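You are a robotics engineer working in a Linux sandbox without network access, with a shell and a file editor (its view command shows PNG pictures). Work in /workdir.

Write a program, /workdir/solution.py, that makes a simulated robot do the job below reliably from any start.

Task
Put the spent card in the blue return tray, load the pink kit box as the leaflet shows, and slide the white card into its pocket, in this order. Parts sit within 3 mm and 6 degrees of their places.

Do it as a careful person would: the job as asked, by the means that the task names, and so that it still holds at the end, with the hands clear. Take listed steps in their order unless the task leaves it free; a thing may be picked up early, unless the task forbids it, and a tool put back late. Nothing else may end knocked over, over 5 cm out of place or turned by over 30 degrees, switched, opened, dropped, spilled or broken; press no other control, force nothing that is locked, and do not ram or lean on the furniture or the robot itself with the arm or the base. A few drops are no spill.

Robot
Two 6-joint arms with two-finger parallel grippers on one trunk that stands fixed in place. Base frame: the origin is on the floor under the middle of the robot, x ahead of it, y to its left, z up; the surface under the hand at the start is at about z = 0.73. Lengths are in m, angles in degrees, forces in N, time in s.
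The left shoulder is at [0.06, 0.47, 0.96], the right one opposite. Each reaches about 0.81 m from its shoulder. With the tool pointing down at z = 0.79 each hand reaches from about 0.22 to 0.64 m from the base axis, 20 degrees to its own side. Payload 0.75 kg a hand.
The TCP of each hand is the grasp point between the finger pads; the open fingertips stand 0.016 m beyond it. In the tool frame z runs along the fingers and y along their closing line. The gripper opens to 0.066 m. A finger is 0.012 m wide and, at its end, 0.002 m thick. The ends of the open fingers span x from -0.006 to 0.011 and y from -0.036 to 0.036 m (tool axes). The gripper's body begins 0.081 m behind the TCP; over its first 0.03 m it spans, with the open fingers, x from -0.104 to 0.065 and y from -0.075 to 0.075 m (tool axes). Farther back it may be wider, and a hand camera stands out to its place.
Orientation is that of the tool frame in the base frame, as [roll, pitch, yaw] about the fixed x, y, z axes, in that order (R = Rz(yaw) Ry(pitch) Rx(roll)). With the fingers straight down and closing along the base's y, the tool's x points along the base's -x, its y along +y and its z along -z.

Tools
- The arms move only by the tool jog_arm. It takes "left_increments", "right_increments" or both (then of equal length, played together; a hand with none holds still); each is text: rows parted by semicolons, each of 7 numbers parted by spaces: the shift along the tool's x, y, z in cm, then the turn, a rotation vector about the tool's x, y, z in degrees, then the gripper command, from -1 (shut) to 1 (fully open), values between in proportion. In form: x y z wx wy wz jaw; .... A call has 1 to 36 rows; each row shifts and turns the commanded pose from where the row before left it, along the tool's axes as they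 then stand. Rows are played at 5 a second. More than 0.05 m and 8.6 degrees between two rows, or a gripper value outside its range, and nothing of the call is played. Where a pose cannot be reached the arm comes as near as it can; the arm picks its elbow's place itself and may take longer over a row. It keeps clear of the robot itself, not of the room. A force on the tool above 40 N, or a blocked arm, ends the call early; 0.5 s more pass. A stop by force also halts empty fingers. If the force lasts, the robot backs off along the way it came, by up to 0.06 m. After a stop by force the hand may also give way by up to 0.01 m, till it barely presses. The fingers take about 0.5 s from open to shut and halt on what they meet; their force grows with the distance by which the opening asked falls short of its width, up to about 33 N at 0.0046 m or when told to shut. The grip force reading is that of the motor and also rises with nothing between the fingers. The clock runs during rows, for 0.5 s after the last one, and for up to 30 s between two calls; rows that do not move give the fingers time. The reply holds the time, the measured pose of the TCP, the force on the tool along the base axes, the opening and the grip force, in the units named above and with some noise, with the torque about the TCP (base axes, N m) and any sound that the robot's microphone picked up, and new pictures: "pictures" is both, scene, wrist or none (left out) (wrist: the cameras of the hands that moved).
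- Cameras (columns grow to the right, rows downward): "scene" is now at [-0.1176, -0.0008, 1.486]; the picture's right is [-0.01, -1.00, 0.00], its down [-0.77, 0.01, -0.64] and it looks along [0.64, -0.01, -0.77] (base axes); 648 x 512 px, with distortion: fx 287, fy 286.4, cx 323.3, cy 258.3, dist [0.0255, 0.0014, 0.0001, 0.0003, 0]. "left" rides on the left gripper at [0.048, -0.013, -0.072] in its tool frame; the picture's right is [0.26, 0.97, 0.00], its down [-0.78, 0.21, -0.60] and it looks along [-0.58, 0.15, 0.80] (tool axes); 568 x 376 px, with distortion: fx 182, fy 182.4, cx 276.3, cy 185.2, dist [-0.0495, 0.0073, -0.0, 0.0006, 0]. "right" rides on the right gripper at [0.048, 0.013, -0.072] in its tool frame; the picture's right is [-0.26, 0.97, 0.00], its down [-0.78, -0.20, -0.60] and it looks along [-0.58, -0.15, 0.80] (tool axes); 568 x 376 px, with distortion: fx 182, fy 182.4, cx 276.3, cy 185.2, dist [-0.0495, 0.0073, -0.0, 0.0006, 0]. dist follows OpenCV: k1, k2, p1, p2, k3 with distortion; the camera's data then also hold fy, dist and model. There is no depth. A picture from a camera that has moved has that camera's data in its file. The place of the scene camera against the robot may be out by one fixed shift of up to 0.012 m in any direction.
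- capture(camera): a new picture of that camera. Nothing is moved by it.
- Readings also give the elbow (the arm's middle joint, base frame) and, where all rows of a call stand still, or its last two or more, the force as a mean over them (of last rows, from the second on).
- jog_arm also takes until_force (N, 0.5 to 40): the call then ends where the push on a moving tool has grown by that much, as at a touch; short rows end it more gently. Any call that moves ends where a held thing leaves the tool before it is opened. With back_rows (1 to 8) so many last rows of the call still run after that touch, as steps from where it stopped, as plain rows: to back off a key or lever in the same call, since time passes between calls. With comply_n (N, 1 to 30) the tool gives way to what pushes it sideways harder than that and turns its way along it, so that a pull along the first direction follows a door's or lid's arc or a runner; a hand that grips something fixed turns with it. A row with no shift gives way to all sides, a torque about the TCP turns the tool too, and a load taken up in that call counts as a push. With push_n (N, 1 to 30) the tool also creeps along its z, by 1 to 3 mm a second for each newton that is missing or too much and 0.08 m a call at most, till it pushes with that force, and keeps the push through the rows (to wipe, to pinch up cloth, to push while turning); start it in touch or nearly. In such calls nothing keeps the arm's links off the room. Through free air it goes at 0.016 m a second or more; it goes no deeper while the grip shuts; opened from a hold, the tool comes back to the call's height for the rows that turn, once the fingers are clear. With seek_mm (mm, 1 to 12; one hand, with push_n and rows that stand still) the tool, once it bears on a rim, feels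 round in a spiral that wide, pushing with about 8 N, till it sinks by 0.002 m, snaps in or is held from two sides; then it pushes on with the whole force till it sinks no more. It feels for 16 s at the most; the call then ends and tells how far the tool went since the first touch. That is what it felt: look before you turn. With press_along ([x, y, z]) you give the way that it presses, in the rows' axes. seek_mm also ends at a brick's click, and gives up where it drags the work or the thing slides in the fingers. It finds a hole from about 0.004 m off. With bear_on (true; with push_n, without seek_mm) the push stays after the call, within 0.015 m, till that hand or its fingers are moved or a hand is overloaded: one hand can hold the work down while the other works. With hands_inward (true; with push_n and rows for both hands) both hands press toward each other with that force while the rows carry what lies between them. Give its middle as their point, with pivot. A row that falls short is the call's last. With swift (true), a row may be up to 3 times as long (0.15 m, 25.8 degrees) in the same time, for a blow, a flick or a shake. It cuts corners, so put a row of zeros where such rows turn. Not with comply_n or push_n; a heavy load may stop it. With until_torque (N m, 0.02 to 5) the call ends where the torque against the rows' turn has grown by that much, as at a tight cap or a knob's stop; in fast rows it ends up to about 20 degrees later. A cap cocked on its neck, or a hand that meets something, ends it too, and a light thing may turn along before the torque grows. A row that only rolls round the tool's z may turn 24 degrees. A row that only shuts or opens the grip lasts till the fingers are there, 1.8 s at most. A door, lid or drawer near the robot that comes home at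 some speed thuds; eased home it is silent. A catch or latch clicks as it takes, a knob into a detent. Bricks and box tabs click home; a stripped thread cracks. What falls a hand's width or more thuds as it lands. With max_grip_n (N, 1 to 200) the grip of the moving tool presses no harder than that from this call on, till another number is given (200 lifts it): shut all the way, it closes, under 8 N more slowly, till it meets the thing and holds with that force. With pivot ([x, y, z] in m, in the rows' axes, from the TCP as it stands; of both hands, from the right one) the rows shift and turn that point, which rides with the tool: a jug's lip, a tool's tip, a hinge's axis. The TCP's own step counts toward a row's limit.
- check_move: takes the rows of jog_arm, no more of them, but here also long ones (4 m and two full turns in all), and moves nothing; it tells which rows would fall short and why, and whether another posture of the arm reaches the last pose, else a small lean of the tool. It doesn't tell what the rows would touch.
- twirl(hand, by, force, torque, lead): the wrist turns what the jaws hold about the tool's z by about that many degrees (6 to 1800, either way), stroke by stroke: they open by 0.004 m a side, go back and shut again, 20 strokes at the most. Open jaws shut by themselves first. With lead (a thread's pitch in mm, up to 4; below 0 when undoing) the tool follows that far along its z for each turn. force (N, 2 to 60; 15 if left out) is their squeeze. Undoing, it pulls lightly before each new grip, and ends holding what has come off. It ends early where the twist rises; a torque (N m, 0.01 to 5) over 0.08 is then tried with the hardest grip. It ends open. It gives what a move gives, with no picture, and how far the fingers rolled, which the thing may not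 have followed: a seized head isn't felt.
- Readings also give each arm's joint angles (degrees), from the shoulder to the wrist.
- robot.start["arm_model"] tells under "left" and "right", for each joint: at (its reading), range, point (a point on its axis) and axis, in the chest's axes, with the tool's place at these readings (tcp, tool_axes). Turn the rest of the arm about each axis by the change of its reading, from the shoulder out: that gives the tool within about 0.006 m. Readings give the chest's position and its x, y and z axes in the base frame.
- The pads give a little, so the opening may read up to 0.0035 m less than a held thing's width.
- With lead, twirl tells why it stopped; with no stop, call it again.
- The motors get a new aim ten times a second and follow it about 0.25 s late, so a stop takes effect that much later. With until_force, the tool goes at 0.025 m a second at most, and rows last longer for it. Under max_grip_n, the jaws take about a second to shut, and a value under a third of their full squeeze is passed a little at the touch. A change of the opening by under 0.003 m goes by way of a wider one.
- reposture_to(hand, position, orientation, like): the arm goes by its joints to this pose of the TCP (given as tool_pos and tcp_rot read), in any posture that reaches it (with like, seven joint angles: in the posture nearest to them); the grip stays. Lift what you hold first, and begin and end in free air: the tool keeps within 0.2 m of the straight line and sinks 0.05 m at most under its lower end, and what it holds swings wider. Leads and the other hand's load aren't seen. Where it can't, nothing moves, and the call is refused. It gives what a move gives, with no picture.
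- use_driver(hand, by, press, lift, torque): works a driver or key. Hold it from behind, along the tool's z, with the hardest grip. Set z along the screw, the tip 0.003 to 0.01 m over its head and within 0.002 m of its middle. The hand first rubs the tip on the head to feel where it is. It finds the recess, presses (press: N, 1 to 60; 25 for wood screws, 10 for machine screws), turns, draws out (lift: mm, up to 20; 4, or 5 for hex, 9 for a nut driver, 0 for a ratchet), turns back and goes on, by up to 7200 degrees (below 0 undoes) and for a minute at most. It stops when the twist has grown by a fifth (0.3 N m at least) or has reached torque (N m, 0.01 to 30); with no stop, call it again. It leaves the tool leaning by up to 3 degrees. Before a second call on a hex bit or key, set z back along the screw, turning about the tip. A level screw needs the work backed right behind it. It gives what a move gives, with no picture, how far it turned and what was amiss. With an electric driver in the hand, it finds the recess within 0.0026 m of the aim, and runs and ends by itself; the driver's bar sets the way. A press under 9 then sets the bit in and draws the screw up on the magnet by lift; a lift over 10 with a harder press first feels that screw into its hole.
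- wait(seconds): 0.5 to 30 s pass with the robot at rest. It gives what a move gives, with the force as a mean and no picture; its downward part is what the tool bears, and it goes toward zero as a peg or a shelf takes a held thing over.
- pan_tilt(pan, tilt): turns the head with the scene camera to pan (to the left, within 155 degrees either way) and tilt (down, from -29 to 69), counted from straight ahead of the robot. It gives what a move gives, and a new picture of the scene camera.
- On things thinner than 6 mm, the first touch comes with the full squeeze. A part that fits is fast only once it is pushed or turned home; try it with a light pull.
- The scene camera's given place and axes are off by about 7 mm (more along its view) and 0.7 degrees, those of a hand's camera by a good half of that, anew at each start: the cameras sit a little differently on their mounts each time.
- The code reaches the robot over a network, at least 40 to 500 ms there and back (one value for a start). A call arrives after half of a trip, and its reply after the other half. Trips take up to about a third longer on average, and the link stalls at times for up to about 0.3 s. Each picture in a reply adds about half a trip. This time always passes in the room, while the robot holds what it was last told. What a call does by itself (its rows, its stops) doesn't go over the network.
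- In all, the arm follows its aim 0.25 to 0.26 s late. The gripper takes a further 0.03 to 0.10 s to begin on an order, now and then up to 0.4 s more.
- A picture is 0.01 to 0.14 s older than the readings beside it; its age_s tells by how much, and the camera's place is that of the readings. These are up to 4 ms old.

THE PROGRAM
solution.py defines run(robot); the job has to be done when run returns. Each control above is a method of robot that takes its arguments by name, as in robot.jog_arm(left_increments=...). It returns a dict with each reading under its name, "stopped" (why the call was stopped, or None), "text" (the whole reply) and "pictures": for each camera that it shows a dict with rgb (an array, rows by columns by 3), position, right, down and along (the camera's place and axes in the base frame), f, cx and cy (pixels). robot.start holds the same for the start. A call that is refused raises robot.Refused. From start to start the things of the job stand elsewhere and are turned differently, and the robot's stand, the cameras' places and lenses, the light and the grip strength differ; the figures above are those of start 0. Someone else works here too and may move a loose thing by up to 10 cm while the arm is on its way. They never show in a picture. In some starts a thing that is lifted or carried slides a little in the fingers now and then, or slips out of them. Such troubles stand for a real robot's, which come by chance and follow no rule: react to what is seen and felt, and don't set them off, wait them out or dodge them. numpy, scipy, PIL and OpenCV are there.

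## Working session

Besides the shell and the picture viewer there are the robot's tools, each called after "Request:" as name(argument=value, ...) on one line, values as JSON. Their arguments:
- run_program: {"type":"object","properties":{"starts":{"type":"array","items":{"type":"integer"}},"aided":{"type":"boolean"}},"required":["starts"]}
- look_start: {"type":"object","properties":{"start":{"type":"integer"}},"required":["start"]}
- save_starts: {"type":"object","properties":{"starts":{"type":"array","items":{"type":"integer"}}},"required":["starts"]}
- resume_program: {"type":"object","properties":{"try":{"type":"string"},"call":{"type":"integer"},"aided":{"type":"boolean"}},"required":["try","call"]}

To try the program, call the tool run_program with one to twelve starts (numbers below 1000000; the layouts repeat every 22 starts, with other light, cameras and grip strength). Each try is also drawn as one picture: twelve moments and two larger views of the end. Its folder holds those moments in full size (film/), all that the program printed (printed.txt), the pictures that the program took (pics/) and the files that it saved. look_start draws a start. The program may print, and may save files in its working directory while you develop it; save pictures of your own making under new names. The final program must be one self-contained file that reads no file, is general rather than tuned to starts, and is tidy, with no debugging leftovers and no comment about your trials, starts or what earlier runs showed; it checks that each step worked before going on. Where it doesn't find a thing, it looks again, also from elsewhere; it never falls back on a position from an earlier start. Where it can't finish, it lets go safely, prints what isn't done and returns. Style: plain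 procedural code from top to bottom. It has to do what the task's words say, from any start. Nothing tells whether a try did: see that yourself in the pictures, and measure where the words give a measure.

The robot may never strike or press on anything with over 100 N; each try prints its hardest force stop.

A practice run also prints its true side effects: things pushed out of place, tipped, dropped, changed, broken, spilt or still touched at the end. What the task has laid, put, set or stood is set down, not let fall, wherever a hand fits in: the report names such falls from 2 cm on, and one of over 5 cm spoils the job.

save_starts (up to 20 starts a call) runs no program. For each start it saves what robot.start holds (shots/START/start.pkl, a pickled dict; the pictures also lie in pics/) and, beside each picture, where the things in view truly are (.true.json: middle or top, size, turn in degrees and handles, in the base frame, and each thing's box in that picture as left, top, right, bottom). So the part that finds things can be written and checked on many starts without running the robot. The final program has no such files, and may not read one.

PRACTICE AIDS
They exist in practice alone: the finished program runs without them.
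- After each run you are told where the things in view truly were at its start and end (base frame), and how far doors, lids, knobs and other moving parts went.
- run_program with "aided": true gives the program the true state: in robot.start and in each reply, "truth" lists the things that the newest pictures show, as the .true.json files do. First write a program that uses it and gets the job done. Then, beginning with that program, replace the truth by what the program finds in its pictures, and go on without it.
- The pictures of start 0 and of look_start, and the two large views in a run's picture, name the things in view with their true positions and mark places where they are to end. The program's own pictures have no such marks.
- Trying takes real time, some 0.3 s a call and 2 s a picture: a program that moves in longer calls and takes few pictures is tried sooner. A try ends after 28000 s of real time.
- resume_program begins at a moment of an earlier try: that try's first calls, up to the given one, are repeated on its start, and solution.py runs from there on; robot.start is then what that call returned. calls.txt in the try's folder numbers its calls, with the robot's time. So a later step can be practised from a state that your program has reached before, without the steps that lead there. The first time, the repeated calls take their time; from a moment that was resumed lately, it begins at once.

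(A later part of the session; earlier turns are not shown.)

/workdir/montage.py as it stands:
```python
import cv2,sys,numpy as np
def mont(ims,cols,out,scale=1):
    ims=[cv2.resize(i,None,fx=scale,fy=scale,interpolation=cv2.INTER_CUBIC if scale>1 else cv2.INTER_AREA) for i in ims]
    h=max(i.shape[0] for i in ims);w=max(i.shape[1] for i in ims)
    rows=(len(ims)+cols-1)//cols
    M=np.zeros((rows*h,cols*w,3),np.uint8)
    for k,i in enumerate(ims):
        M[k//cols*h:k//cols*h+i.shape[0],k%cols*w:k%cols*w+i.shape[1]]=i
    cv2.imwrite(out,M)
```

Request:
run_program(starts=[147,148,149,150,151,152,153,154,155,156,157,158], aided=false)

```text
start 147: the program ran to its end; ended at 1378 s after 753 calls; force stops 0; side effects: none; picture: runs/029_start147/film.png
truly, at the start (base frame, m): spent card middle [0.418, 0.0, 0.907], turned -90.0 degrees; blue return tray top [0.653, -0.377, 0.733], turned -87.0 degrees; divider middle [0.544, 0.443, 0.786], turned -75.0 degrees; divider middle [0.557, 0.395, 0.786], turned -75.0 degrees; flanged pin middle [0.351, -0.198, 0.755], turned 111.0 degrees; flanged pin middle [0.488, -0.529, 0.755], turned 84.0 degrees; flanged pin middle [0.525, -0.233, 0.755], turned 113.0 degrees; hex stopper middle [0.341, -0.253, 0.747], turned 64.0 degrees; hex stopper middle [0.492, -0.4, 0.751], turned -56.0 degrees; hex stopper middle [0.409, -0.351, 0.751], turned 34.0 degrees; bump stop middle [0.343, -0.417, 0.753], turned -69.0 degrees; bump stop middle [0.336, -0.525, 0.753], turned 36.0 degrees; order card middle [0.571, 0.346, 0.775], turned 15.0 degrees; kit box middle [0.564, 0.0, 0.844], turned -90.0 degrees; picking tray middle [0.47, -0.365, 0.735], turned -90.0 degrees
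truly, at the end (base frame, m): spent card middle [0.658, -0.373, 0.735], turned 88.0 degrees; blue return tray top [0.653, -0.377, 0.733], turned -86.0 degrees; divider middle [0.571, 0.053, 0.852], turned -90.0 degrees; divider middle [0.572, -0.057, 0.852], turned 90.0 degrees; flanged pin middle [0.505, 0.108, 0.849], turned -38.0 degrees; flanged pin middle [0.644, 0.109, 0.849], turned -135.0 degrees; flanged pin middle [0.574, 0.108, 0.849], turned 134.0 degrees; hex stopper middle [0.504, -0.001, 0.844], turned 29.0 degrees; hex stopper middle [0.644, -0.002, 0.844], turned -89.0 degrees; hex stopper middle [0.574, -0.001, 0.844], turned -29.0 degrees; bump stop middle [0.613, -0.112, 0.847], turned -177.0 degrees; bump stop middle [0.533, -0.112, 0.847], turned 16.0 degrees; order card middle [0.419, -0.002, 0.907], turned -90.0 degrees; picking tray middle [0.47, -0.365, 0.735], turned -90.0 degrees; slotted stand middle [0.557, 0.395, 0.745], turned -75.0 degrees
Setback: the pin does not go in.
The job is done.

start 148: the program ran to its end; ended at 1180 s after 540 calls; force stops 0; side effects: none; picture: runs/029_start148/film.png
truly, at the start (base frame, m): spent card middle [0.368, 0.1, 0.907], turned -90.0 degrees; blue return tray top [0.67, -0.278, 0.733], turned -62.0 degrees; divider middle [0.553, 0.498, 0.786], turned -63.0 degrees; divider middle [0.576, 0.453, 0.786], turned -63.0 degrees; flanged pin middle [0.301, -0.169, 0.755], turned 43.0 degrees; flanged pin middle [0.408, -0.226, 0.759], turned 20.0 degrees; flanged pin middle [0.476, -0.282, 0.759], turned 150.0 degrees; hex stopper middle [0.319, -0.412, 0.747], turned -169.0 degrees; hex stopper middle [0.288, -0.116, 0.747], turned 6.0 degrees; hex stopper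 middle [0.405, -0.421, 0.747], turned -30.0 degrees; bump stop middle [0.378, -0.138, 0.755], turned -108.0 degrees; bump stop middle [0.279, -0.29, 0.753], turned 134.0 degrees; order card middle [0.599, 0.408, 0.775], turned 27.0 degrees; kit box middle [0.514, 0.1, 0.844], turned -90.0 degrees; picking tray middle [0.42, -0.265, 0.735], turned -90.0 degrees
truly, at the end (base frame, m): spent card middle [0.679, -0.274, 0.735], turned 116.0 degrees; blue return tray top [0.669, -0.278, 0.733], turned -62.0 degrees; divider middle [0.52, 0.154, 0.852], turned -90.0 degrees; divider middle [0.522, 0.045, 0.852], turned -90.0 degrees; flanged pin middle [0.59, 0.21, 0.849], turned 133.0 degrees; flanged pin middle [0.451, 0.211, 0.849], turned 0.0 degrees; flanged pin middle [0.52, 0.21, 0.849], turned 165.0 degrees; hex stopper middle [0.451, 0.1, 0.844], turned -31.0 degrees; hex stopper middle [0.591, 0.1, 0.844], turned 31.0 degrees; hex stopper middle [0.52, 0.1, 0.844], turned -90.0 degrees; bump stop middle [0.48, -0.009, 0.847], turned -98.0 degrees; bump stop middle [0.56, -0.01, 0.847], turned 44.0 degrees; order card middle [0.365, 0.099, 0.907], turned -90.0 degrees; picking tray middle [0.42, -0.265, 0.735], turned -90.0 degrees; slotted stand middle [0.576, 0.453, 0.745], turned -63.0 degrees
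Setback: the stopper is not where it was.
The job is done.

start 149: the program ran to its end; ended at 317 s after 124 calls; force stops 0; side effects: kb spent was dropped, not set down; spent card was let fall 11 cm into its place; picture: runs/029_start149/film.png
truly, at the start (base frame, m): spent card middle [0.418, 0.0, 0.907], turned -90.0 degrees; blue return tray top [0.667, -0.385, 0.733], turned -78.0 degrees; divider middle [0.525, 0.376, 0.786], turned -107.0 degrees; divider middle [0.511, 0.328, 0.786], turned -107.0 degrees; flanged pin middle [0.365, -0.236, 0.755], turned 118.0 degrees; flanged pin middle [0.341, -0.44, 0.755], turned 6.0 degrees; flanged pin middle [0.339, -0.326, 0.755], turned -82.0 degrees; hex stopper middle [0.511, -0.532, 0.747], turned -115.0 degrees; hex stopper middle [0.428, -0.378, 0.751], turned -56.0 degrees; hex stopper middle [0.461, -0.236, 0.747], turned 47.0 degrees; bump stop middle [0.346, -0.145, 0.753], turned 141.0 degrees; bump stop middle [0.512, -0.312, 0.757], turned -8.0 degrees; order card middle [0.496, 0.28, 0.775], turned -17.0 degrees; kit box middle [0.564, 0.0, 0.844], turned -90.0 degrees
truly, at the end (base frame, m): spent card middle [0.494, -0.063, 0.837], turned -93.0 degrees; blue return tray top [0.652, -0.387, 0.733], turned -78.0 degrees; divider middle [0.525, 0.376, 0.786], turned -107.0 degrees; divider middle [0.511, 0.328, 0.786], turned -107.0 degrees; flanged pin middle [0.365, -0.236, 0.755], turned 118.0 degrees; flanged pin middle [0.341, -0.44, 0.755], turned 6.0 degrees; flanged pin middle [0.339, -0.326, 0.755], turned -82.0 degrees; hex stopper middle [0.511, -0.532, 0.747], turned -115.0 degrees; hex stopper middle [0.428, -0.378, 0.751], turned -56.0 degrees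; hex stopper middle [0.461, -0.236, 0.747], turned 47.0 degrees; bump stop middle [0.346, -0.145, 0.753], turned 141.0 degrees; bump stop middle [0.512, -0.312, 0.757], turned -8.0 degrees; order card middle [0.496, 0.28, 0.775], turned -17.0 degrees; picking tray middle [0.47, -0.365, 0.735], turned -90.0 degrees; slotted stand middle [0.511, 0.328, 0.745], turned -107.0 degrees
Setback: the right arm stopped in row 11 (right hand): the held thing left the tool; the commanded pose is now the measured one.
Setback: the spent card does not lie in the tray.
Setback: the spent card does not show in the right hand.
Setback: the spent card does not show in the right hand.
Giving up: the spent card is not where a hand can take it.
Not in place: spent card, pin, pin, pin, stopper, stopper, stopper, bump stop, bump stop, divider, divider, white card.

start 150: the program ran to its end; ended at 1296 s after 659 calls; force stops 0; side effects: none; picture: runs/029_start150/film.png
truly, at the start (base frame, m): spent card middle [0.468, 0.05, 0.907], turned -90.0 degrees; blue return tray top [0.697, -0.295, 0.733], turned -89.0 degrees; divider middle [0.56, 0.473, 0.786], turned -60.0 degrees; divider middle [0.585, 0.43, 0.786], turned -60.0 degrees; flanged pin middle [0.678, -0.473, 0.755], turned 12.0 degrees; flanged pin middle [0.454, -0.382, 0.759], turned 109.0 degrees; flanged pin middle [0.44, -0.478, 0.755], turned 85.0 degrees; hex stopper middle [0.406, -0.06, 0.747], turned 155.0 degrees; hex stopper middle [0.537, -0.227, 0.751], turned 125.0 degrees; hex stopper middle [0.583, -0.308, 0.751], turned 27.0 degrees; bump stop middle [0.388, -0.225, 0.753], turned 4.0 degrees; bump stop middle [0.368, -0.357, 0.753], turned 88.0 degrees; order card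 middle [0.61, 0.386, 0.775], turned 30.0 degrees; kit box middle [0.614, 0.05, 0.844], turned -90.0 degrees; picking tray middle [0.52, -0.315, 0.735], turned -90.0 degrees; return tray middle [0.697, -0.295, 0.752], turned -89.0 degrees
truly, at the end (base frame, m): spent card middle [0.701, -0.288, 0.735], turned -83.0 degrees; blue return tray top [0.697, -0.294, 0.733], turned -89.0 degrees; divider middle [0.622, 0.104, 0.852], turned -90.0 degrees; divider middle [0.621, -0.006, 0.852], turned 90.0 degrees; flanged pin middle [0.692, 0.159, 0.849], turned 80.0 degrees; flanged pin middle [0.621, 0.159, 0.849], turned 100.0 degrees; flanged pin middle [0.552, 0.159, 0.849], turned -165.0 degrees; hex stopper middle [0.692, 0.048, 0.844], turned 149.0 degrees; hex stopper middle [0.622, 0.049, 0.844], turned -31.0 degrees; bump stop middle [0.662, -0.061, 0.847], turned -79.0 degrees; bump stop middle [0.581, -0.061, 0.847], turned 41.0 degrees; order card middle [0.467, 0.049, 0.907], turned -90.0 degrees; picking tray middle [0.52, -0.315, 0.735], turned -90.0 degrees; slotted stand middle [0.585, 0.429, 0.745], turned -60.0 degrees
The job is done.

start 151: the program ran to its end; ended at 1008 s after 528 calls; force stops 0; side effects: none; picture: runs/029_start151/film.png
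truly, at the start (base frame, m): spent card middle [0.468, 0.0, 0.907], turned -90.0 degrees; blue return tray top [0.723, -0.372, 0.733], turned -102.0 degrees; divider middle [0.626, 0.356, 0.786], turned -85.0 degrees; divider middle [0.63, 0.307, 0.786], turned -85.0 degrees; flanged pin middle [0.414, -0.158, 0.755], turned -39.0 degrees; flanged pin middle [0.508, -0.427, 0.759], turned -157.0 degrees; flanged pin middle [0.373, -0.307, 0.755], turned -32.0 degrees; hex stopper middle [0.56, -0.237, 0.747], turned 128.0 degrees; hex stopper middle [0.41, -0.513, 0.747], turned -24.0 degrees; hex stopper middle [0.555, -0.365, 0.751], turned -37.0 degrees; bump stop middle [0.488, -0.305, 0.757], turned 156.0 degrees; bump stop middle [0.476, -0.537, 0.753], turned -4.0 degrees; order card middle [0.635, 0.256, 0.775], turned 5.0 degrees; kit box middle [0.614, 0.0, 0.844], turned -90.0 degrees; picking tray middle [0.52, -0.365, 0.735], turned -90.0 degrees
truly, at the end (base frame, m): spent card middle [0.743, -0.37, 0.735], turned -103.0 degrees; blue return tray top [0.727, -0.369, 0.733], turned -103.0 degrees; divider middle [0.622, -0.054, 0.852], turned 90.0 degrees; divider middle [0.62, 0.056, 0.852], turned -90.0 degrees; flanged pin middle [0.552, 0.111, 0.849], turned -79.0 degrees; flanged pin middle [0.692, 0.111, 0.849], turned -31.0 degrees; flanged pin middle [0.622, 0.112, 0.849], turned 119.0 degrees; hex stopper middle [0.623, 0.001, 0.844], turned 90.0 degrees; hex stopper middle [0.692, 0.0, 0.844], turned -91.0 degrees; bump stop middle [0.661, -0.11, 0.847], turned 87.0 degrees; bump stop middle [0.581, -0.11, 0.847], turned -34.0 degrees; order card middle [0.467, 0.0, 0.907], turned -90.0 degrees; picking tray middle [0.52, -0.365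, 0.735], turned -90.0 degrees
Setback: the right arm does not reach.
The job is done.

start 152: the program ran to its end; ended at 962 s after 367 calls; force stops 2, the hardest at 42 N; side effects: none; picture: runs/029_start152/film.png
truly, at the start (base frame, m): spent card middle [0.368, 0.05, 0.907], turned -90.0 degrees; blue return tray top [0.632, -0.324, 0.733], turned -105.0 degrees; divider middle [0.516, 0.489, 0.786], turned -89.0 degrees; divider middle [0.517, 0.439, 0.786], turned -89.0 degrees; flanged pin middle [0.36, -0.387, 0.759], turned 151.0 degrees; flanged pin middle [0.353, -0.228, 0.759], turned 82.0 degrees; flanged pin middle [0.499, -0.361, 0.759], turned 23.0 degrees; hex stopper middle [0.293, -0.369, 0.747], turned 95.0 degrees; hex stopper middle [0.292, -0.466, 0.747], turned 20.0 degrees; hex stopper middle [0.29, -0.209, 0.747], turned -153.0 degrees; bump stop middle [0.291, -0.01, 0.753], turned -172.0 degrees; bump stop middle [0.286, -0.098, 0.753], turned 58.0 degrees; order card middle [0.518, 0.388, 0.775], turned 1.0 degrees; kit box middle [0.514, 0.05, 0.844], turned -90.0 degrees; picking tray middle [0.429, -0.307, 0.735], turned -89.0 degrees
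truly, at the end (base frame, m): spent card middle [0.641, -0.324, 0.735], turned -105.0 degrees; blue return tray top [0.629, -0.324, 0.733], turned -106.0 degrees; divider middle [0.516, 0.489, 0.786], turned -89.0 degrees; divider middle [0.517, 0.439, 0.786], turned -89.0 degrees; flanged pin middle [0.36, -0.387, 0.759], turned 151.0 degrees; flanged pin middle [0.256, 0.113, 0.755], turned 176.0 degrees; flanged pin middle [0.579, 0.163, 0.849], turned 82.0 degrees; hex stopper middle [0.293, -0.369, 0.747], turned 95.0 degrees; hex stopper middle [0.292, -0.466, 0.747], turned 20.0 degrees; hex stopper middle [0.29, -0.209, 0.747], turned -153.0 degrees; bump stop middle [0.291, -0.01, 0.753], turned -172.0 degrees; bump stop middle [0.286, -0.098, 0.753], turned 58.0 degrees; order card middle [0.518, 0.388, 0.775], turned 1.0 degrees; slotted stand middle [0.517, 0.439, 0.745], turned -89.0 degrees; picking tray middle [0.429, -0.307, 0.735], turned -89.0 degrees
Setback: the pin does not go in.
Setback: the pin does not go in.
Setback: the left arm stopped in row 4 (left hand): the force on the tool passed its limit at 40 N (the readings are from after the stop); the commanded pose is now the measured one.
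Setback: the left arm stopped in row 7 (left hand): the force on the tool passed its limit at 42 N (the readings are from after the stop); the commanded pose is now the measured one.
Setback: the pin is not where it was.
Setback: the pin is not where it was.
Setback: no hand can bring the pin to its place.
Setback: no hand can bring the pin to its place.
Setback: no hand can bring the pin to its place.
Setback: no hand can bring the pin to its place.
Giving up: the pin does not get to its place.
Not in place: pin, pin, stopper, stopper, stopper, bump stop, bump stop, divider, divider, white card.

start 153: the program ran to its end; ended at 1091 s after 530 calls; force stops 0; side effects: none; picture: runs/029_start153/film.png
truly, at the start (base frame, m): spent card middle [0.418, 0.0, 0.907], turned -90.0 degrees; blue return tray top [0.683, -0.371, 0.733], turned -93.0 degrees; divider middle [0.603, 0.392, 0.786], turned -123.0 degrees; divider middle [0.575, 0.35, 0.786], turned -123.0 degrees; flanged pin middle [0.334, -0.229, 0.755], turned -127.0 degrees; flanged pin middle [0.36, -0.017, 0.755], turned -177.0 degrees; flanged pin middle [0.413, -0.437, 0.759], turned 75.0 degrees; hex stopper middle [0.347, -0.402, 0.747], turned 126.0 degrees; hex stopper middle [0.398, -0.24, 0.751], turned 105.0 degrees; hex stopper middle [0.549, -0.541, 0.747], turned 80.0 degrees; bump stop middle [0.449, -0.513, 0.753], turned -14.0 degrees; bump stop middle [0.366, -0.534, 0.753], turned 108.0 degrees; order card middle [0.548, 0.308, 0.775], turned -33.0 degrees; kit box middle [0.564, 0.0, 0.844], turned -90.0 degrees
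truly, at the end (base frame, m): spent card middle [0.7, -0.368, 0.735], turned -94.0 degrees; blue return tray top [0.685, -0.37, 0.733], turned -94.0 degrees; divider middle [0.57, -0.054, 0.852], turned 90.0 degrees; divider middle [0.568, 0.056, 0.852], turned -90.0 degrees; flanged pin middle [0.5, 0.111, 0.849], turned 53.0 degrees; flanged pin middle [0.64, 0.112, 0.849], turned -156.0 degrees; flanged pin middle [0.571, 0.11, 0.849], turned 117.0 degrees; hex stopper middle [0.502, 0.001, 0.844], turned -91.0 degrees; hex stopper middle [0.572, 0.002, 0.844], turned 30.0 degrees; hex stopper middle [0.642, 0.002, 0.844], turned 30.0 degrees; bump stop middle [0.611, -0.109, 0.847], turned -84.0 degrees; bump stop middle [0.532, -0.109, 0.847], turned 99.0 degrees; order card middle [0.416, 0.0, 0.907], turned -90.0 degrees; picking tray middle [0.47, -0.365, 0.735], turned -90.0 degrees; slotted stand middle [0.575, 0.35, 0.745], turned -123.0 degrees
Setback: the pin is not where it was.
The job is done.

start 154: the program ran to its end; ended at 1091 s after 588 calls; force stops 0; side effects: none; picture: runs/029_start154/film.png
truly, at the start (base frame, m): spent card middle [0.418, 0.0, 0.907], turned -90.0 degrees; blue return tray top [0.713, -0.406, 0.733], turned -120.0 degrees; divider middle [0.482, 0.429, 0.786], turned -94.0 degrees; divider middle [0.478, 0.379, 0.786], turned -94.0 degrees; flanged pin middle [0.416, -0.317, 0.759], turned 167.0 degrees; flanged pin middle [0.411, -0.538, 0.755], turned -26.0 degrees; flanged pin middle [0.519, -0.343, 0.759], turned 34.0 degrees; hex stopper middle [0.451, -0.393, 0.751], turned -13.0 degrees; hex stopper middle [0.477, -0.23, 0.747], turned 169.0 degrees; hex stopper middle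 [0.337, -0.469, 0.747], turned 5.0 degrees; bump stop middle [0.351, -0.205, 0.753], turned 24.0 degrees; bump stop middle [0.325, -0.342, 0.753], turned 66.0 degrees; order card middle [0.474, 0.329, 0.775], turned -4.0 degrees; kit box middle [0.564, 0.0, 0.844], turned -90.0 degrees; picking tray middle [0.47, -0.365, 0.735], turned -90.0 degrees; slotted stand middle [0.478, 0.379, 0.745], turned -94.0 degrees
truly, at the end (base frame, m): spent card middle [0.721, -0.413, 0.735], turned -118.0 degrees; blue return tray top [0.713, -0.406, 0.733], turned -120.0 degrees; divider middle [0.57, 0.053, 0.852], turned -90.0 degrees; divider middle [0.569, -0.055, 0.852], turned 90.0 degrees; flanged pin middle [0.569, 0.109, 0.849], turned -53.0 degrees; flanged pin middle [0.5, 0.109, 0.849], turned -125.0 degrees; flanged pin middle [0.639, 0.11, 0.849], turned -175.0 degrees; hex stopper middle [0.64, 0.001, 0.844], turned -90.0 degrees; hex stopper middle [0.5, 0.0, 0.844], turned -149.0 degrees; hex stopper middle [0.57, 0.0, 0.844], turned 150.0 degrees; bump stop middle [0.61, -0.11, 0.847], turned 109.0 degrees; bump stop middle [0.53, -0.111, 0.847], turned 135.0 degrees; order card middle [0.415, -0.001, 0.907], turned -90.0 degrees; slotted stand middle [0.478, 0.379, 0.745], turned -94.0 degrees; picking tray middle [0.47, -0.365, 0.735], turned -90.0 degrees
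Setback: the right arm stopped in row 13 (right hand): the held thing left the tool; the commanded pose is now the measured one.
The job is done.

start 155: the program ran to its end; ended at 1098 s after 610 calls; force stops 0; side effects: none; picture: runs/029_start155/film.png
truly, at the start (base frame, m): spent card middle [0.368, 0.05, 0.907], turned -90.0 degrees; blue return tray top [0.656, -0.356, 0.733], turned -68.0 degrees; divider middle [0.588, 0.488, 0.786], turned -105.0 degrees; divider middle [0.575, 0.44, 0.786], turned -105.0 degrees; flanged pin middle [0.428, -0.252, 0.759], turned -105.0 degrees; flanged pin middle [0.501, -0.46, 0.755], turned -17.0 degrees; flanged pin middle [0.265, -0.214, 0.755], turned -135.0 degrees; hex stopper middle [0.294, -0.277, 0.747], turned 42.0 degrees; hex stopper middle [0.407, -0.482, 0.747], turned 119.0 degrees; hex stopper middle [0.361, -0.265, 0.751], turned 126.0 degrees; bump stop middle [0.302, -0.119, 0.753], turned -41.0 degrees; bump stop middle [0.29, -0.41, 0.753], turned -39.0 degrees; order card middle [0.562, 0.391, 0.775], turned -15.0 degrees; kit box middle [0.514, 0.05, 0.844], turned -90.0 degrees; picking tray middle [0.42, -0.315, 0.735], turned -90.0 degrees
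truly, at the end (base frame, m): spent card middle [0.66, -0.351, 0.735], turned 109.0 degrees; blue return tray top [0.654, -0.356, 0.733], turned -67.0 degrees; divider middle [0.52, -0.003, 0.852], turned -90.0 degrees; divider middle [0.525, 0.107, 0.852], turned -90.0 degrees; flanged pin middle [0.452, 0.162, 0.849], turned 105.0 degrees; flanged pin middle [0.593, 0.162, 0.849], turned 123.0 degrees; flanged pin middle [0.522, 0.163, 0.849], turned -19.0 degrees; hex stopper middle [0.452, 0.052, 0.844], turned 149.0 degrees; hex stopper middle [0.593, 0.053, 0.844], turned -90.0 degrees; hex stopper middle [0.523, 0.053, 0.844], turned -149.0 degrees; bump stop middle [0.484, -0.058, 0.847], turned -61.0 degrees; bump stop middle [0.562, -0.058, 0.847], turned 42.0 degrees; order card middle [0.367, 0.051, 0.907], turned -90.0 degrees; picking tray middle [0.42, -0.315, 0.735], turned -90.0 degrees; slotted stand middle [0.575, 0.439, 0.745], turned -105.0 degrees
Setback: the stopper does not go in.
Setback: the right arm stopped in row 11 (right hand): the held thing left the tool; the commanded pose is now the measured one.
The job is done.

start 156: the program ran to its end; ended at 1148 s after 565 calls; force stops 0; side effects: none; picture: runs/029_start156/film.png
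truly, at the start (base frame, m): spent card middle [0.418, -0.05, 0.907], turned -90.0 degrees; blue return tray top [0.717, -0.439, 0.733], turned -94.0 degrees; divider middle [0.578, 0.378, 0.786], turned -88.0 degrees; divider middle [0.579, 0.328, 0.786], turned -88.0 degrees; flanged pin middle [0.414, -0.354, 0.759], turned 142.0 degrees; flanged pin middle [0.371, -0.575, 0.755], turned 108.0 degrees; flanged pin middle [0.51, -0.563, 0.755], turned -133.0 degrees; hex stopper middle [0.321, -0.473, 0.747], turned -3.0 degrees; hex stopper middle [0.343, -0.254, 0.747], turned 119.0 degrees; hex stopper middle [0.492, -0.377, 0.751], turned -160.0 degrees; bump stop middle [0.425, -0.485, 0.757], turned 2.0 degrees; bump stop middle [0.325, -0.388, 0.753], turned 171.0 degrees; order card middle [0.581, 0.277, 0.775], turned 2.0 degrees; kit box middle [0.564, -0.05, 0.844], turned -90.0 degrees
truly, at the end (base frame, m): spent card middle [0.723, -0.434, 0.735], turned -94.0 degrees; blue return tray top [0.715, -0.439, 0.733], turned -95.0 degrees; divider middle [0.574, -0.104, 0.852], turned 91.0 degrees; divider middle [0.574, 0.007, 0.852], turned -90.0 degrees; flanged pin middle [0.573, 0.062, 0.849], turned 93.0 degrees; flanged pin middle [0.504, 0.062, 0.849], turned 119.0 degrees; flanged pin middle [0.644, 0.062, 0.849], turned -53.0 degrees; hex stopper middle [0.574, -0.048, 0.844], turned -30.0 degrees; hex stopper middle [0.504, -0.048, 0.844], turned 90.0 degrees; hex stopper middle [0.644, -0.047, 0.844], turned 150.0 degrees; bump stop middle [0.615, -0.158, 0.847], turned -57.0 degrees; bump stop middle [0.535, -0.159, 0.847], turned -170.0 degrees; order card middle [0.422, -0.05, 0.907], turned -90.0 degrees; picking tray middle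 [0.471, -0.416, 0.735], turned -90.0 degrees; slotted stand middle [0.579, 0.328, 0.745], turned -88.0 degrees
Setback: the stopper is not where it was.
The job is done.

start 157: the program ran to its end; ended at 1178 s after 747 calls; force stops 0; side effects: none; picture: runs/029_start157/film.png
truly, at the start (base frame, m): spent card middle [0.368, 0.05, 0.907], turned -90.0 degrees; blue return tray top [0.701, -0.317, 0.733], turned -85.0 degrees; divider middle [0.603, 0.436, 0.786], turned -93.0 degrees; divider middle [0.6, 0.386, 0.786], turned -93.0 degrees; flanged pin middle [0.292, -0.307, 0.755], turned -67.0 degrees; flanged pin middle [0.285, -0.245, 0.755], turned 140.0 degrees; flanged pin middle [0.5, -0.3, 0.759], turned -148.0 degrees; hex stopper middle [0.299, -0.078, 0.747], turned 50.0 degrees; hex stopper middle [0.376, -0.32, 0.751], turned 85.0 degrees; hex stopper middle [0.286, -0.411, 0.747], turned -116.0 degrees; bump stop middle [0.293, -0.169, 0.753], turned -131.0 degrees; bump stop middle [0.407, -0.399, 0.757], turned -39.0 degrees; order card middle [0.598, 0.335, 0.775], turned -3.0 degrees; picking tray middle [0.426, -0.328, 0.735], turned -93.0 degrees; kit box middle [0.514, 0.05, 0.844], turned -90.0 degrees
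truly, at the end (base frame, m): spent card middle [0.714, -0.316, 0.735], turned -87.0 degrees; blue return tray top [0.7, -0.318, 0.733], turned -87.0 degrees; divider middle [0.521, 0.107, 0.852], turned -90.0 degrees; divider middle [0.525, -0.003, 0.852], turned -90.0 degrees; flanged pin middle [0.522, 0.162, 0.849], turned -32.0 degrees; flanged pin middle [0.451, 0.162, 0.849], turned -134.0 degrees; flanged pin middle [0.592, 0.162, 0.849], turned -96.0 degrees; hex stopper middle [0.593, 0.052, 0.844], turned 30.0 degrees; hex stopper middle [0.523, 0.053, 0.844], turned 30.0 degrees; hex stopper middle [0.453, 0.052, 0.844], turned 150.0 degrees; bump stop middle [0.482, -0.058, 0.847], turned -140.0 degrees; bump stop middle [0.563, -0.057, 0.847], turned -117.0 degrees; order card middle [0.367, 0.051, 0.907], turned -90.0 degrees; picking tray middle [0.427, -0.328, 0.735], turned -93.0 degrees; slotted stand middle [0.6, 0.386, 0.745], turned -93.0 degrees
Setback: the pin does not go in.
Setback: the stopper does not go in.
Setback: the stopper does not go in.
The job is done.

start 158: the program ran to its end; ended at 1130 s after 698 calls; force stops 0; side effects: none; picture: runs/029_start158/film.png
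truly, at the start (base frame, m): spent card middle [0.418, 0.0, 0.907], turned -90.0 degrees; blue return tray top [0.648, -0.389, 0.733], turned -85.0 degrees; divider middle [0.588, 0.435, 0.786], turned -100.0 degrees; divider middle [0.58, 0.385, 0.786], turned -100.0 degrees; flanged pin middle [0.334, -0.367, 0.755], turned -111.0 degrees; flanged pin middle [0.457, -0.239, 0.755], turned -47.0 degrees; flanged pin middle [0.513, -0.431, 0.759], turned 31.0 degrees; hex stopper middle [0.336, -0.106, 0.747], turned -149.0 degrees; hex stopper middle [0.336, -0.175, 0.747], turned 85.0 degrees; hex stopper middle [0.373, -0.243, 0.747], turned -23.0 degrees; bump stop middle [0.528, -0.365, 0.757], turned -79.0 degrees; bump stop middle [0.494, -0.52, 0.753], turned -121.0 degrees; order card middle [0.571, 0.335, 0.775], turned -10.0 degrees; kit box middle [0.564, 0.0, 0.844], turned -90.0 degrees; picking tray middle [0.47, -0.365, 0.735], turned -90.0 degrees
truly, at the end (base frame, m): spent card middle [0.66, -0.386, 0.735], turned -84.0 degrees; blue return tray top [0.649, -0.389, 0.733], turned -85.0 degrees; divider middle [0.573, 0.057, 0.852], turned -90.0 degrees; divider middle [0.571, -0.053, 0.852], turned 91.0 degrees; flanged pin middle [0.572, 0.112, 0.849], turned 49.0 degrees; flanged pin middle [0.502, 0.111, 0.849], turned 34.0 degrees; flanged pin middle [0.642, 0.112, 0.849], turned -159.0 degrees; hex stopper middle [0.573, 0.001, 0.844], turned -150.0 degrees; hex stopper middle [0.644, 0.002, 0.844], turned -149.0 degrees; hex stopper middle [0.503, 0.001, 0.844], turned -28.0 degrees; bump stop middle [0.613, -0.108, 0.847], turned -56.0 degrees; bump stop middle [0.534, -0.108, 0.847], turned -50.0 degrees; order card middle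 [0.418, 0.002, 0.907], turned -90.0 degrees; picking tray middle [0.47, -0.365, 0.735], turned -90.0 degrees; slotted stand middle [0.58, 0.385, 0.745], turned -100.0 degrees
Setback: the pin slid to the edge of the fingers.
Setback: the stopper does not go in.
Setback: the stopper does not go in.
The job is done.
```

View /workdir/runs/029_start149/film.png

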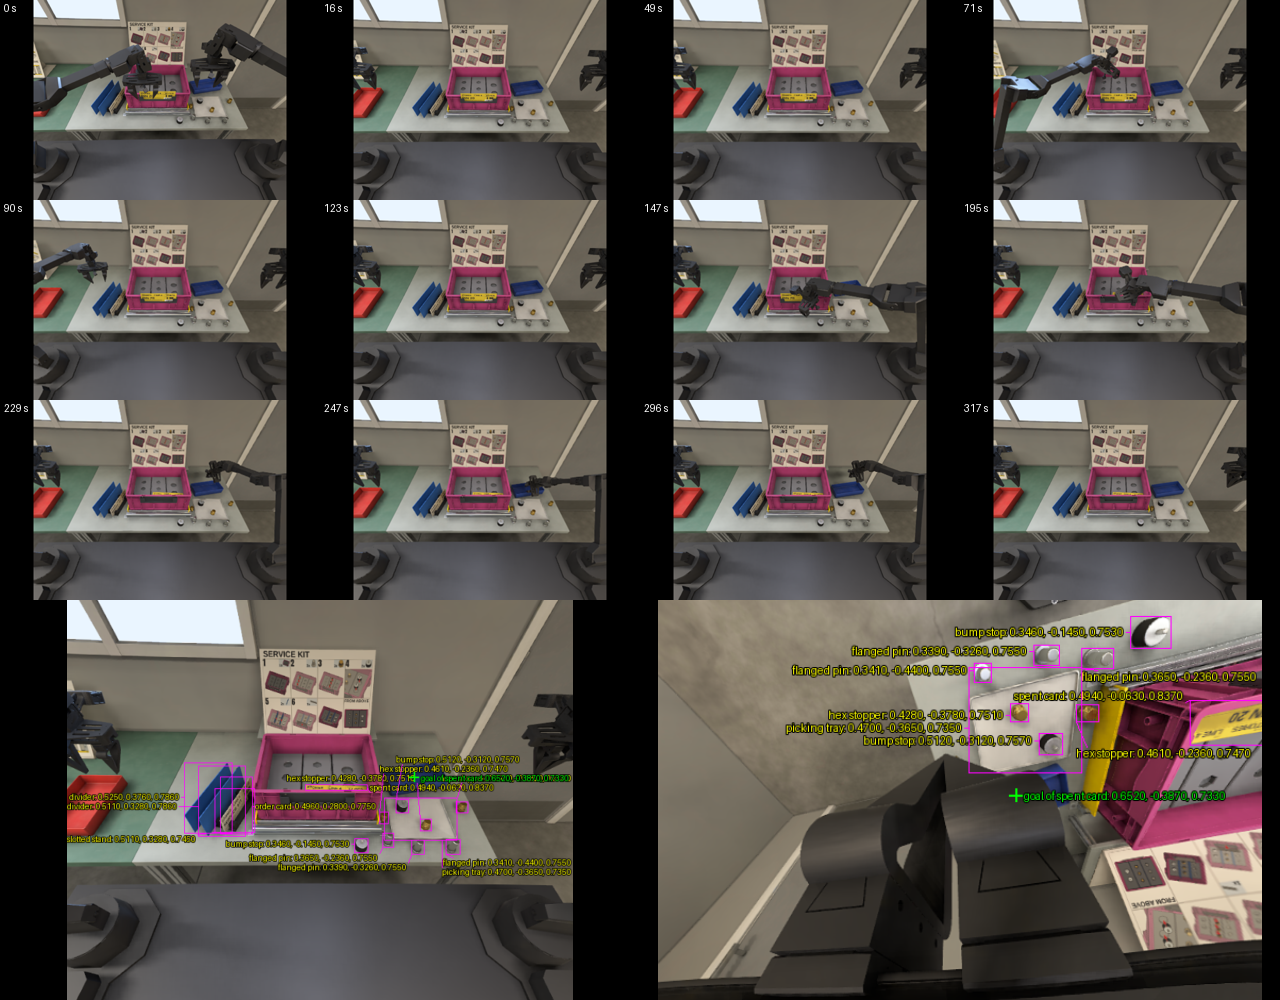

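View /workdir/runs/029_start152/film.png

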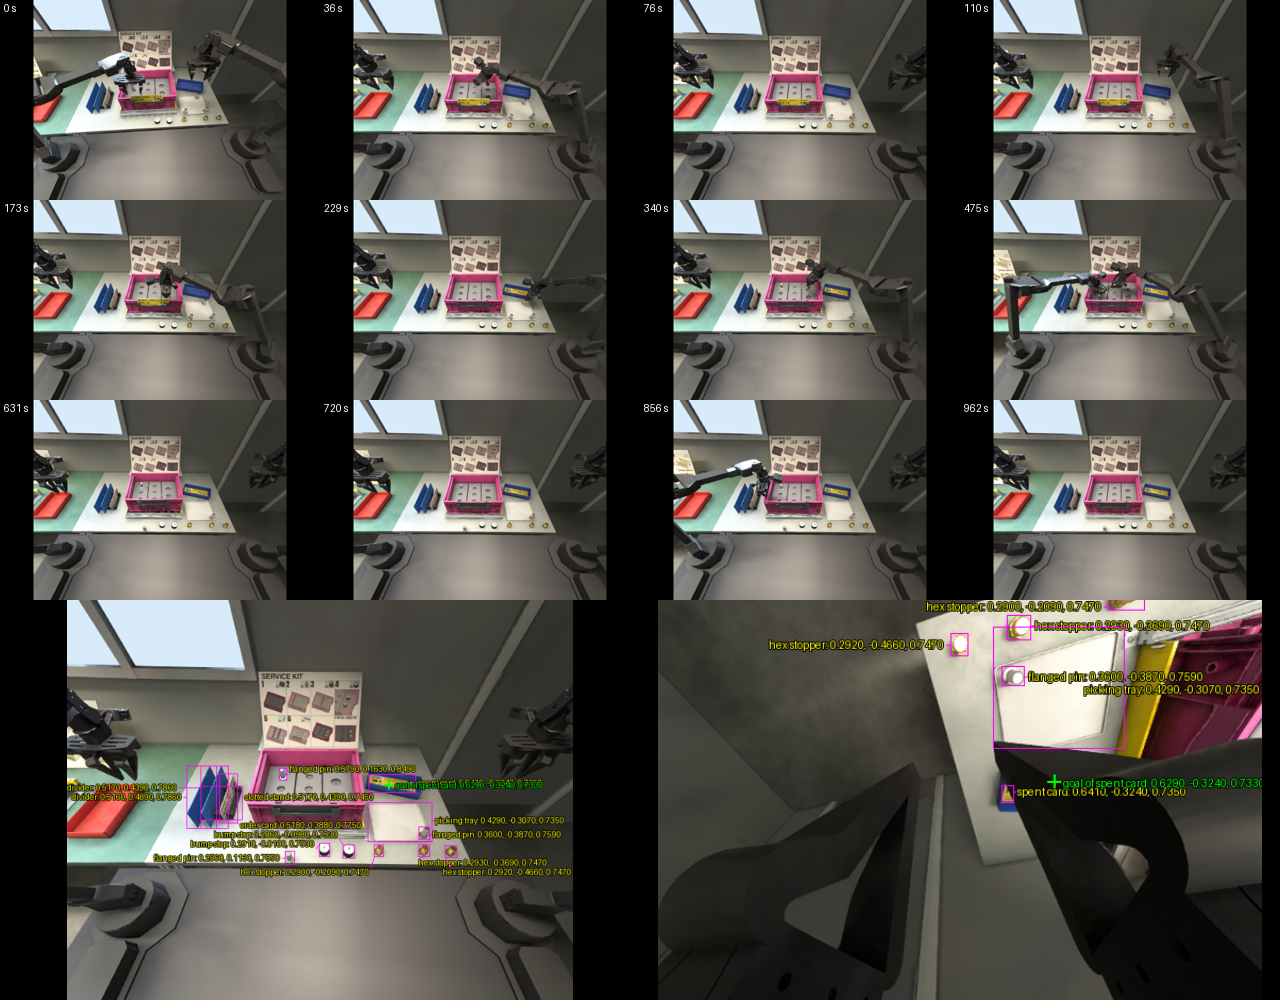

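```bash
cd /workdir; ls runs/029_start152 runs/029_start152/film; ls runs/029_start152/pics | wc -l; sed -n '1,3p;100,104p' runs/029_start152/calls.txt | cut -c1-250; cat dev/harness.py; cat dev/show.py
```

```text
runs/029_start152:
calls.txt
film
film.png
pics
printed.txt
solution.py

runs/029_start152/film:
00_0s.png
01_36s.png
02_76s.png
03_110s.png
04_173s.png
05_229s.png
06_340s.png
07_475s.png
08_631s.png
09_720s.png
10_856s.png
11_962s.png
308
1 0.2 s capture
2 0.7 s capture
3 1.9 s reposture_to
100 257.6 s jog_arm
101 258.8 s jog_arm
102 259.1 s capture
103 262.1 s jog_arm
104 264.5 s jog_arm

import pickle as _pk, time as _time, traceback as _tb, sys as _sys
_LOG=[]
class _Rec:
    def __init__(s,robot):
        s._r=robot; s.start=robot.start; s.Refused=robot.Refused; _LOG.append(dict(robot.start,call='start',args={},tag='start'))
    def __getattr__(s,name):
        def f(**k):
            fr=_sys._getframe(1); st=[]
            while fr and len(st)<9 and fr.f_code.co_name not in('run','_main'): st.append(fr.f_code.co_name); fr=fr.f_back
            snap=_pk.dumps(({a:b for a,b in world.items() if a not in('robot','views')},arms,things)) if name!='capture' and any(n in st for n in('travel','grip')) else None
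            t0=_time.time(); r=getattr(s._r,name)(**k); r['wall']=_time.time()-t0
            _LOG.append(dict(r,call=name,args=k,state=snap,tag='<'.join(st),cal={h:(a['cal'].copy(),a['mount'].copy()) for h,a in arms.items()},base=world.get('base'),head=world.get('head'),
                things=[{a:(b.copy() if isinstance(b,np.ndarray) else b) for a,b in t.items()} for t in things]))
            return r
        return f
def dbg(*a): print(f'[{len(_LOG)-1}]',*a)
def fmt(P): return '(%.1f %.1f %.1f | yaw %.1f lean %.1f)'%(*(P[:3,3]*1e3),yaw_of(P),lean_of(P))
def truth(): 
    return next((r['truth'] for r in reversed(_LOG) if r.get('truth')),[])
np.set_printoptions(suppress=True,linewidth=200,precision=2)
_main=run
def run(robot):
    t=_time.process_time(); w=_time.time()
    try: _main(_Rec(robot))
    except Exception: print(_tb.format_exc())
    finally:
        _dump(); print('cpu',_time.process_time()-t,'wall',_time.time()-w,'calls',len(_LOG),'pics',sum(len(r.get('pictures',())) for r in _LOG)); print(' \n'*3000)
def restore(rundir,k):
    """dev only: take up the state that an earlier try had just before its call k+1"""
    L=_pk.load(open('/workdir/runs/'+rundir+'/log.pkl','rb')); st=L[k+1]['state']
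    w,a,t=_pk.loads(st); world.update(w); arms.update(a); things[:]=t; _LOG[0]['truth0']=L[0].get('truth0',L[0].get('truth'))
def tell(kind):
    n={'pin':'flanged pin','stopper':'hex stopper','white card':'order card'}.get(kind,kind)
    T0=_LOG[0].get('truth0') or _LOG[0].get('truth')
    if not T0: return
    c=[t for t in T0 if t['name']=='spent card'][0]; B=np.array(c['centre'])*[1,1,0]+[.152,0,.73]
    dbg('  truth',[(np.round((np.r_[t['centre'][:2],t['foot_top_z'][0]]-B)*1e3).astype(int).tolist(),t['yaw'],t['tilt']) for t in truth() if t['name']==n and 'centre' in t])

def _dump():
    out=[]
    for r in _LOG:
        r=dict(r)
        if r.get('pictures'): r['pictures']={c:dict(p,rgb=cv2.imencode('.jpg',p['rgb'],[cv2.IMWRITE_JPEG_QUALITY,97,cv2.IMWRITE_JPEG_SAMPLING_FACTOR,cv2.IMWRITE_JPEG_SAMPLING_FACTOR_444])[1]) for c,p in r['pictures'].items()}
        out.append(r)
    _pk.dump(out,open('log.pkl','wb'))
import sys,pickle,cv2,glob,numpy as np
sys.path.insert(0,'/workdir')
from montage import mont
def rdir(run):
    a=str(run).split('.')
    return sorted(glob.glob(f'/workdir/runs/{int(a[0]):03d}_*'+(f'start{a[1]}' if len(a)>1 else '')))[0]
class Pic(dict):
    def __getitem__(s,k):
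        v=dict.__getitem__(s,k)
        return cv2.imdecode(v,1) if k=='rgb' and v.ndim<3 else v
def load(run):
    L=pickle.load(open(rdir(run)+'/log.pkl','rb'))
    for r in L:
        if r.get('pictures'): r['pictures']={c:Pic(p) for c,p in r['pictures'].items()}
    return L
if __name__=='__main__':
    L=load(sys.argv[1]); cols=int(sys.argv[2]); sc=float(sys.argv[3]); ims=[]
    for a in sys.argv[4:]:
        i=int(a.rstrip('lrs')); c={'l':'left','r':'right','s':'scene'}.get(a[-1]) or list(L[i]['pictures'])[0]
        im=L[i]['pictures'][c]['rgb'][:,:,::-1].copy()
        cv2.putText(im,a,(3,15),0,0.5,(0,0,255),1); ims.append(im)
    mont(ims,cols,'/workdir/tmp/a.png',sc)
```

```bash
cd /workdir; cat montage.py; ls runs/029_start152/pics | tr '\n' ' ' | sed 's/[0-9]*_[a-z]*.json //g' | cut -c1-3000; echo; ls runs/029_start149/pics | grep png | tr '\n' ' '; python3 - <<'E'
import cv2,numpy as np
ims=[cv2.imread(f'/workdir/runs/029_start{s}/film.png')[600:1000,60:580] for s in (150,151)]
cv2.imwrite('/workdir/tmp/a.png',np.hstack(ims))
import glob
ims=[cv2.resize(cv2.imread(sorted(glob.glob(f'/workdir/runs/029_start{s}/film/*.png'))[-1])[110:290,200:470],None,fx=2.4,fy=2.4,interpolation=cv2.INTER_CUBIC) for s in (150,151)]
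cv2.imwrite('/workdir/tmp/b.png',np.hstack(ims))
E
```

```text
import cv2,sys,numpy as np
def mont(ims,cols,out,scale=1):
    ims=[cv2.resize(i,None,fx=scale,fy=scale,interpolation=cv2.INTER_CUBIC if scale>1 else cv2.INTER_AREA) for i in ims]
    h=max(i.shape[0] for i in ims);w=max(i.shape[1] for i in ims)
    rows=(len(ims)+cols-1)//cols
    M=np.zeros((rows*h,cols*w,3),np.uint8)
    for k,i in enumerate(ims):
        M[k//cols*h:k//cols*h+i.shape[0],k%cols*w:k%cols*w+i.shape[1]]=i
    cv2.imwrite(out,M)
000_left.png 000_right.png 000_scene.png 001_right.png 002_left.png 009_scene.png 012_right.png 014_right.png 017_right.png 019_right.png 022_right.png 024_right.png 029_left.png 031_left.png 034_left.png 036_left.png 039_left.png 041_left.png 044_scene.png 046_left.png 049_left.png 052_scene.png 055_right.png 057_right.png 060_scene.png 062_right.png 065_right.png 067_right.png 070_right.png 072_right.png 075_right.png 078_right.png 080_right.png 084_right.png 085_scene.png 089_right.png 090_right.png 091_scene.png 093_right.png 094_scene.png 105_right.png 108_right.png 110_right.png 114_right.png 118_right.png 120_right.png 124_right.png 130_left.png 133_left.png 137_left.png 139_left.png 141_left.png 146_left.png 149_left.png 153_right.png 155_right.png 159_right.png 163_right.png 165_right.png 169_right.png 175_left.png 177_left.png 181_left.png 184_left.png 186_left.png 191_left.png 194_right.png 195_left.png 196_right.png 199_left.png 200_right.png 205_left.png 206_right.png 208_left.png 209_right.png 212_left.png 213_right.png 215_left.png 217_right.png 222_left.png 223_right.png 225_left.png 226_right.png 229_left.png 230_right.png 232_left.png 233_right.png 237_left.png 238_right.png 241_left.png 243_left.png 245_left.png 249_left.png 252_right.png 253_left.png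 254_right.png 257_left.png 258_right.png 262_left.png 263_right.png 265_left.png 266_right.png 271_left.png 272_right.png 274_left.png 275_right.png 278_left.png 279_right.png 282_left.png 283_right.png 287_left.png 288_right.png 291_left.png 292_right.png 296_left.png 297_right.png 300_left.png 305_left.png 308_left.png 323_left.png 325_left.png 329_left.png 336_scene.png 338_left.png 340_left.png 343_right.png 347_left.png 349_left.png 351_left.png 357_left.png 360_left.png 362_scene.png 364_left.png 366_left.png 368_left.png 370_left.png 372_left.png 375_left.png 377_left.png 379_left.png 381_scene.png 383_left.png 385_left.png 387_left.png 389_left.png 391_left.png 394_left.png 396_left.png 398_scene.png 400_left.png 402_left.png 404_left.png 406_left.png 408_left.png 

000_left.png 000_right.png 000_scene.png 001_right.png 002_left.png 009_scene.png 012_right.png 014_right.png 017_right.png 019_right.png 022_right.png 024_right.png 029_left.png 031_left.png 034_left.png 036_left.png 039_left.png 041_left.png 044_scene.png 046_left.png 049_left.png 052_scene.png 054_right.png 057_right.png 059_scene.png 061_right.png 064_right.png 066_right.png 069_right.png 071_right.png 074_right.png 077_right.png 079_right.png 084_right.png 085_scene.png 090_right.png 092_right.png 094_right.png 097_right.png 101_right.png 102_scene.png 106_right.png 107_right.png 108_scene.png 110_right.png 111_scene.png 120_right.png 123_right.png 125_right.png 127_right.png 129_right.png 134_right.png 135_scene.png 138_right.png 139_right.png 140_scene.png 142_right.png 143_scene.png 145_right.png 147_right.png 
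```

View /workdir/tmp/b.png

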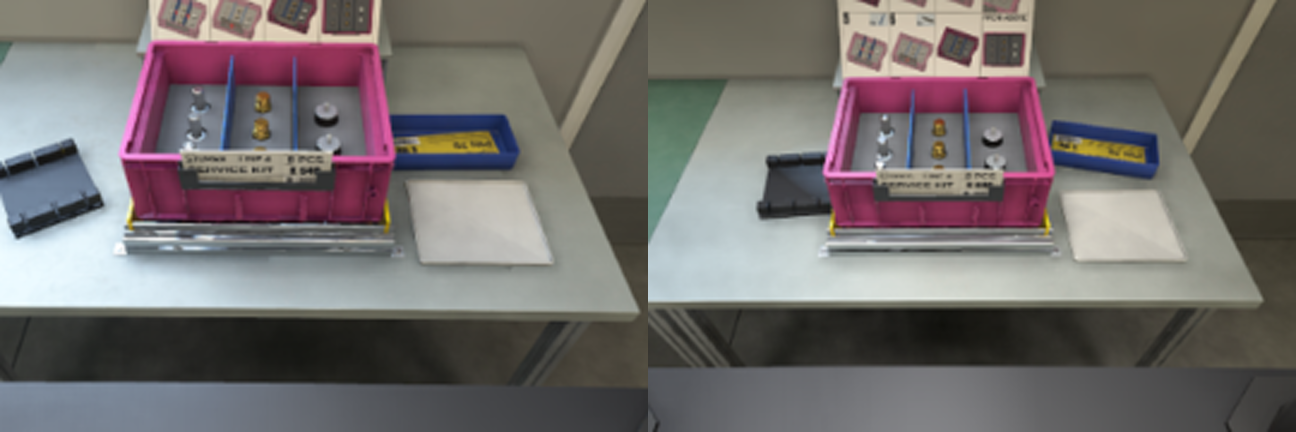

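```bash
cd /workdir; cat > dev/pp.py <<'E'
import sys,glob,cv2
sys.path.insert(0,'/workdir')
from montage import mont
d=sys.argv[1]; a=d.split('.'); d=glob.glob(f'/workdir/runs/{int(a[0]):03d}_*start{a[1]}')[0]
ims=[]
for n in sys.argv[4:]:
    f=glob.glob(f'{d}/pics/{int(n):03d}_*.png')[0]; im=cv2.imread(f); cv2.putText(im,f.split('/')[-1][:-4],(3,20),0,0.7,(0,0,255),2); ims.append(im)
mont(ims,int(sys.argv[2]),'/workdir/tmp/a.png',float(sys.argv[3]))
E
python3 dev/pp.py 29.152 4 0.62 137 139 141 146 149 175 177 181 184 186 191 194 199 200 205 206 208 209 222 223
```

```text
(no output)
```

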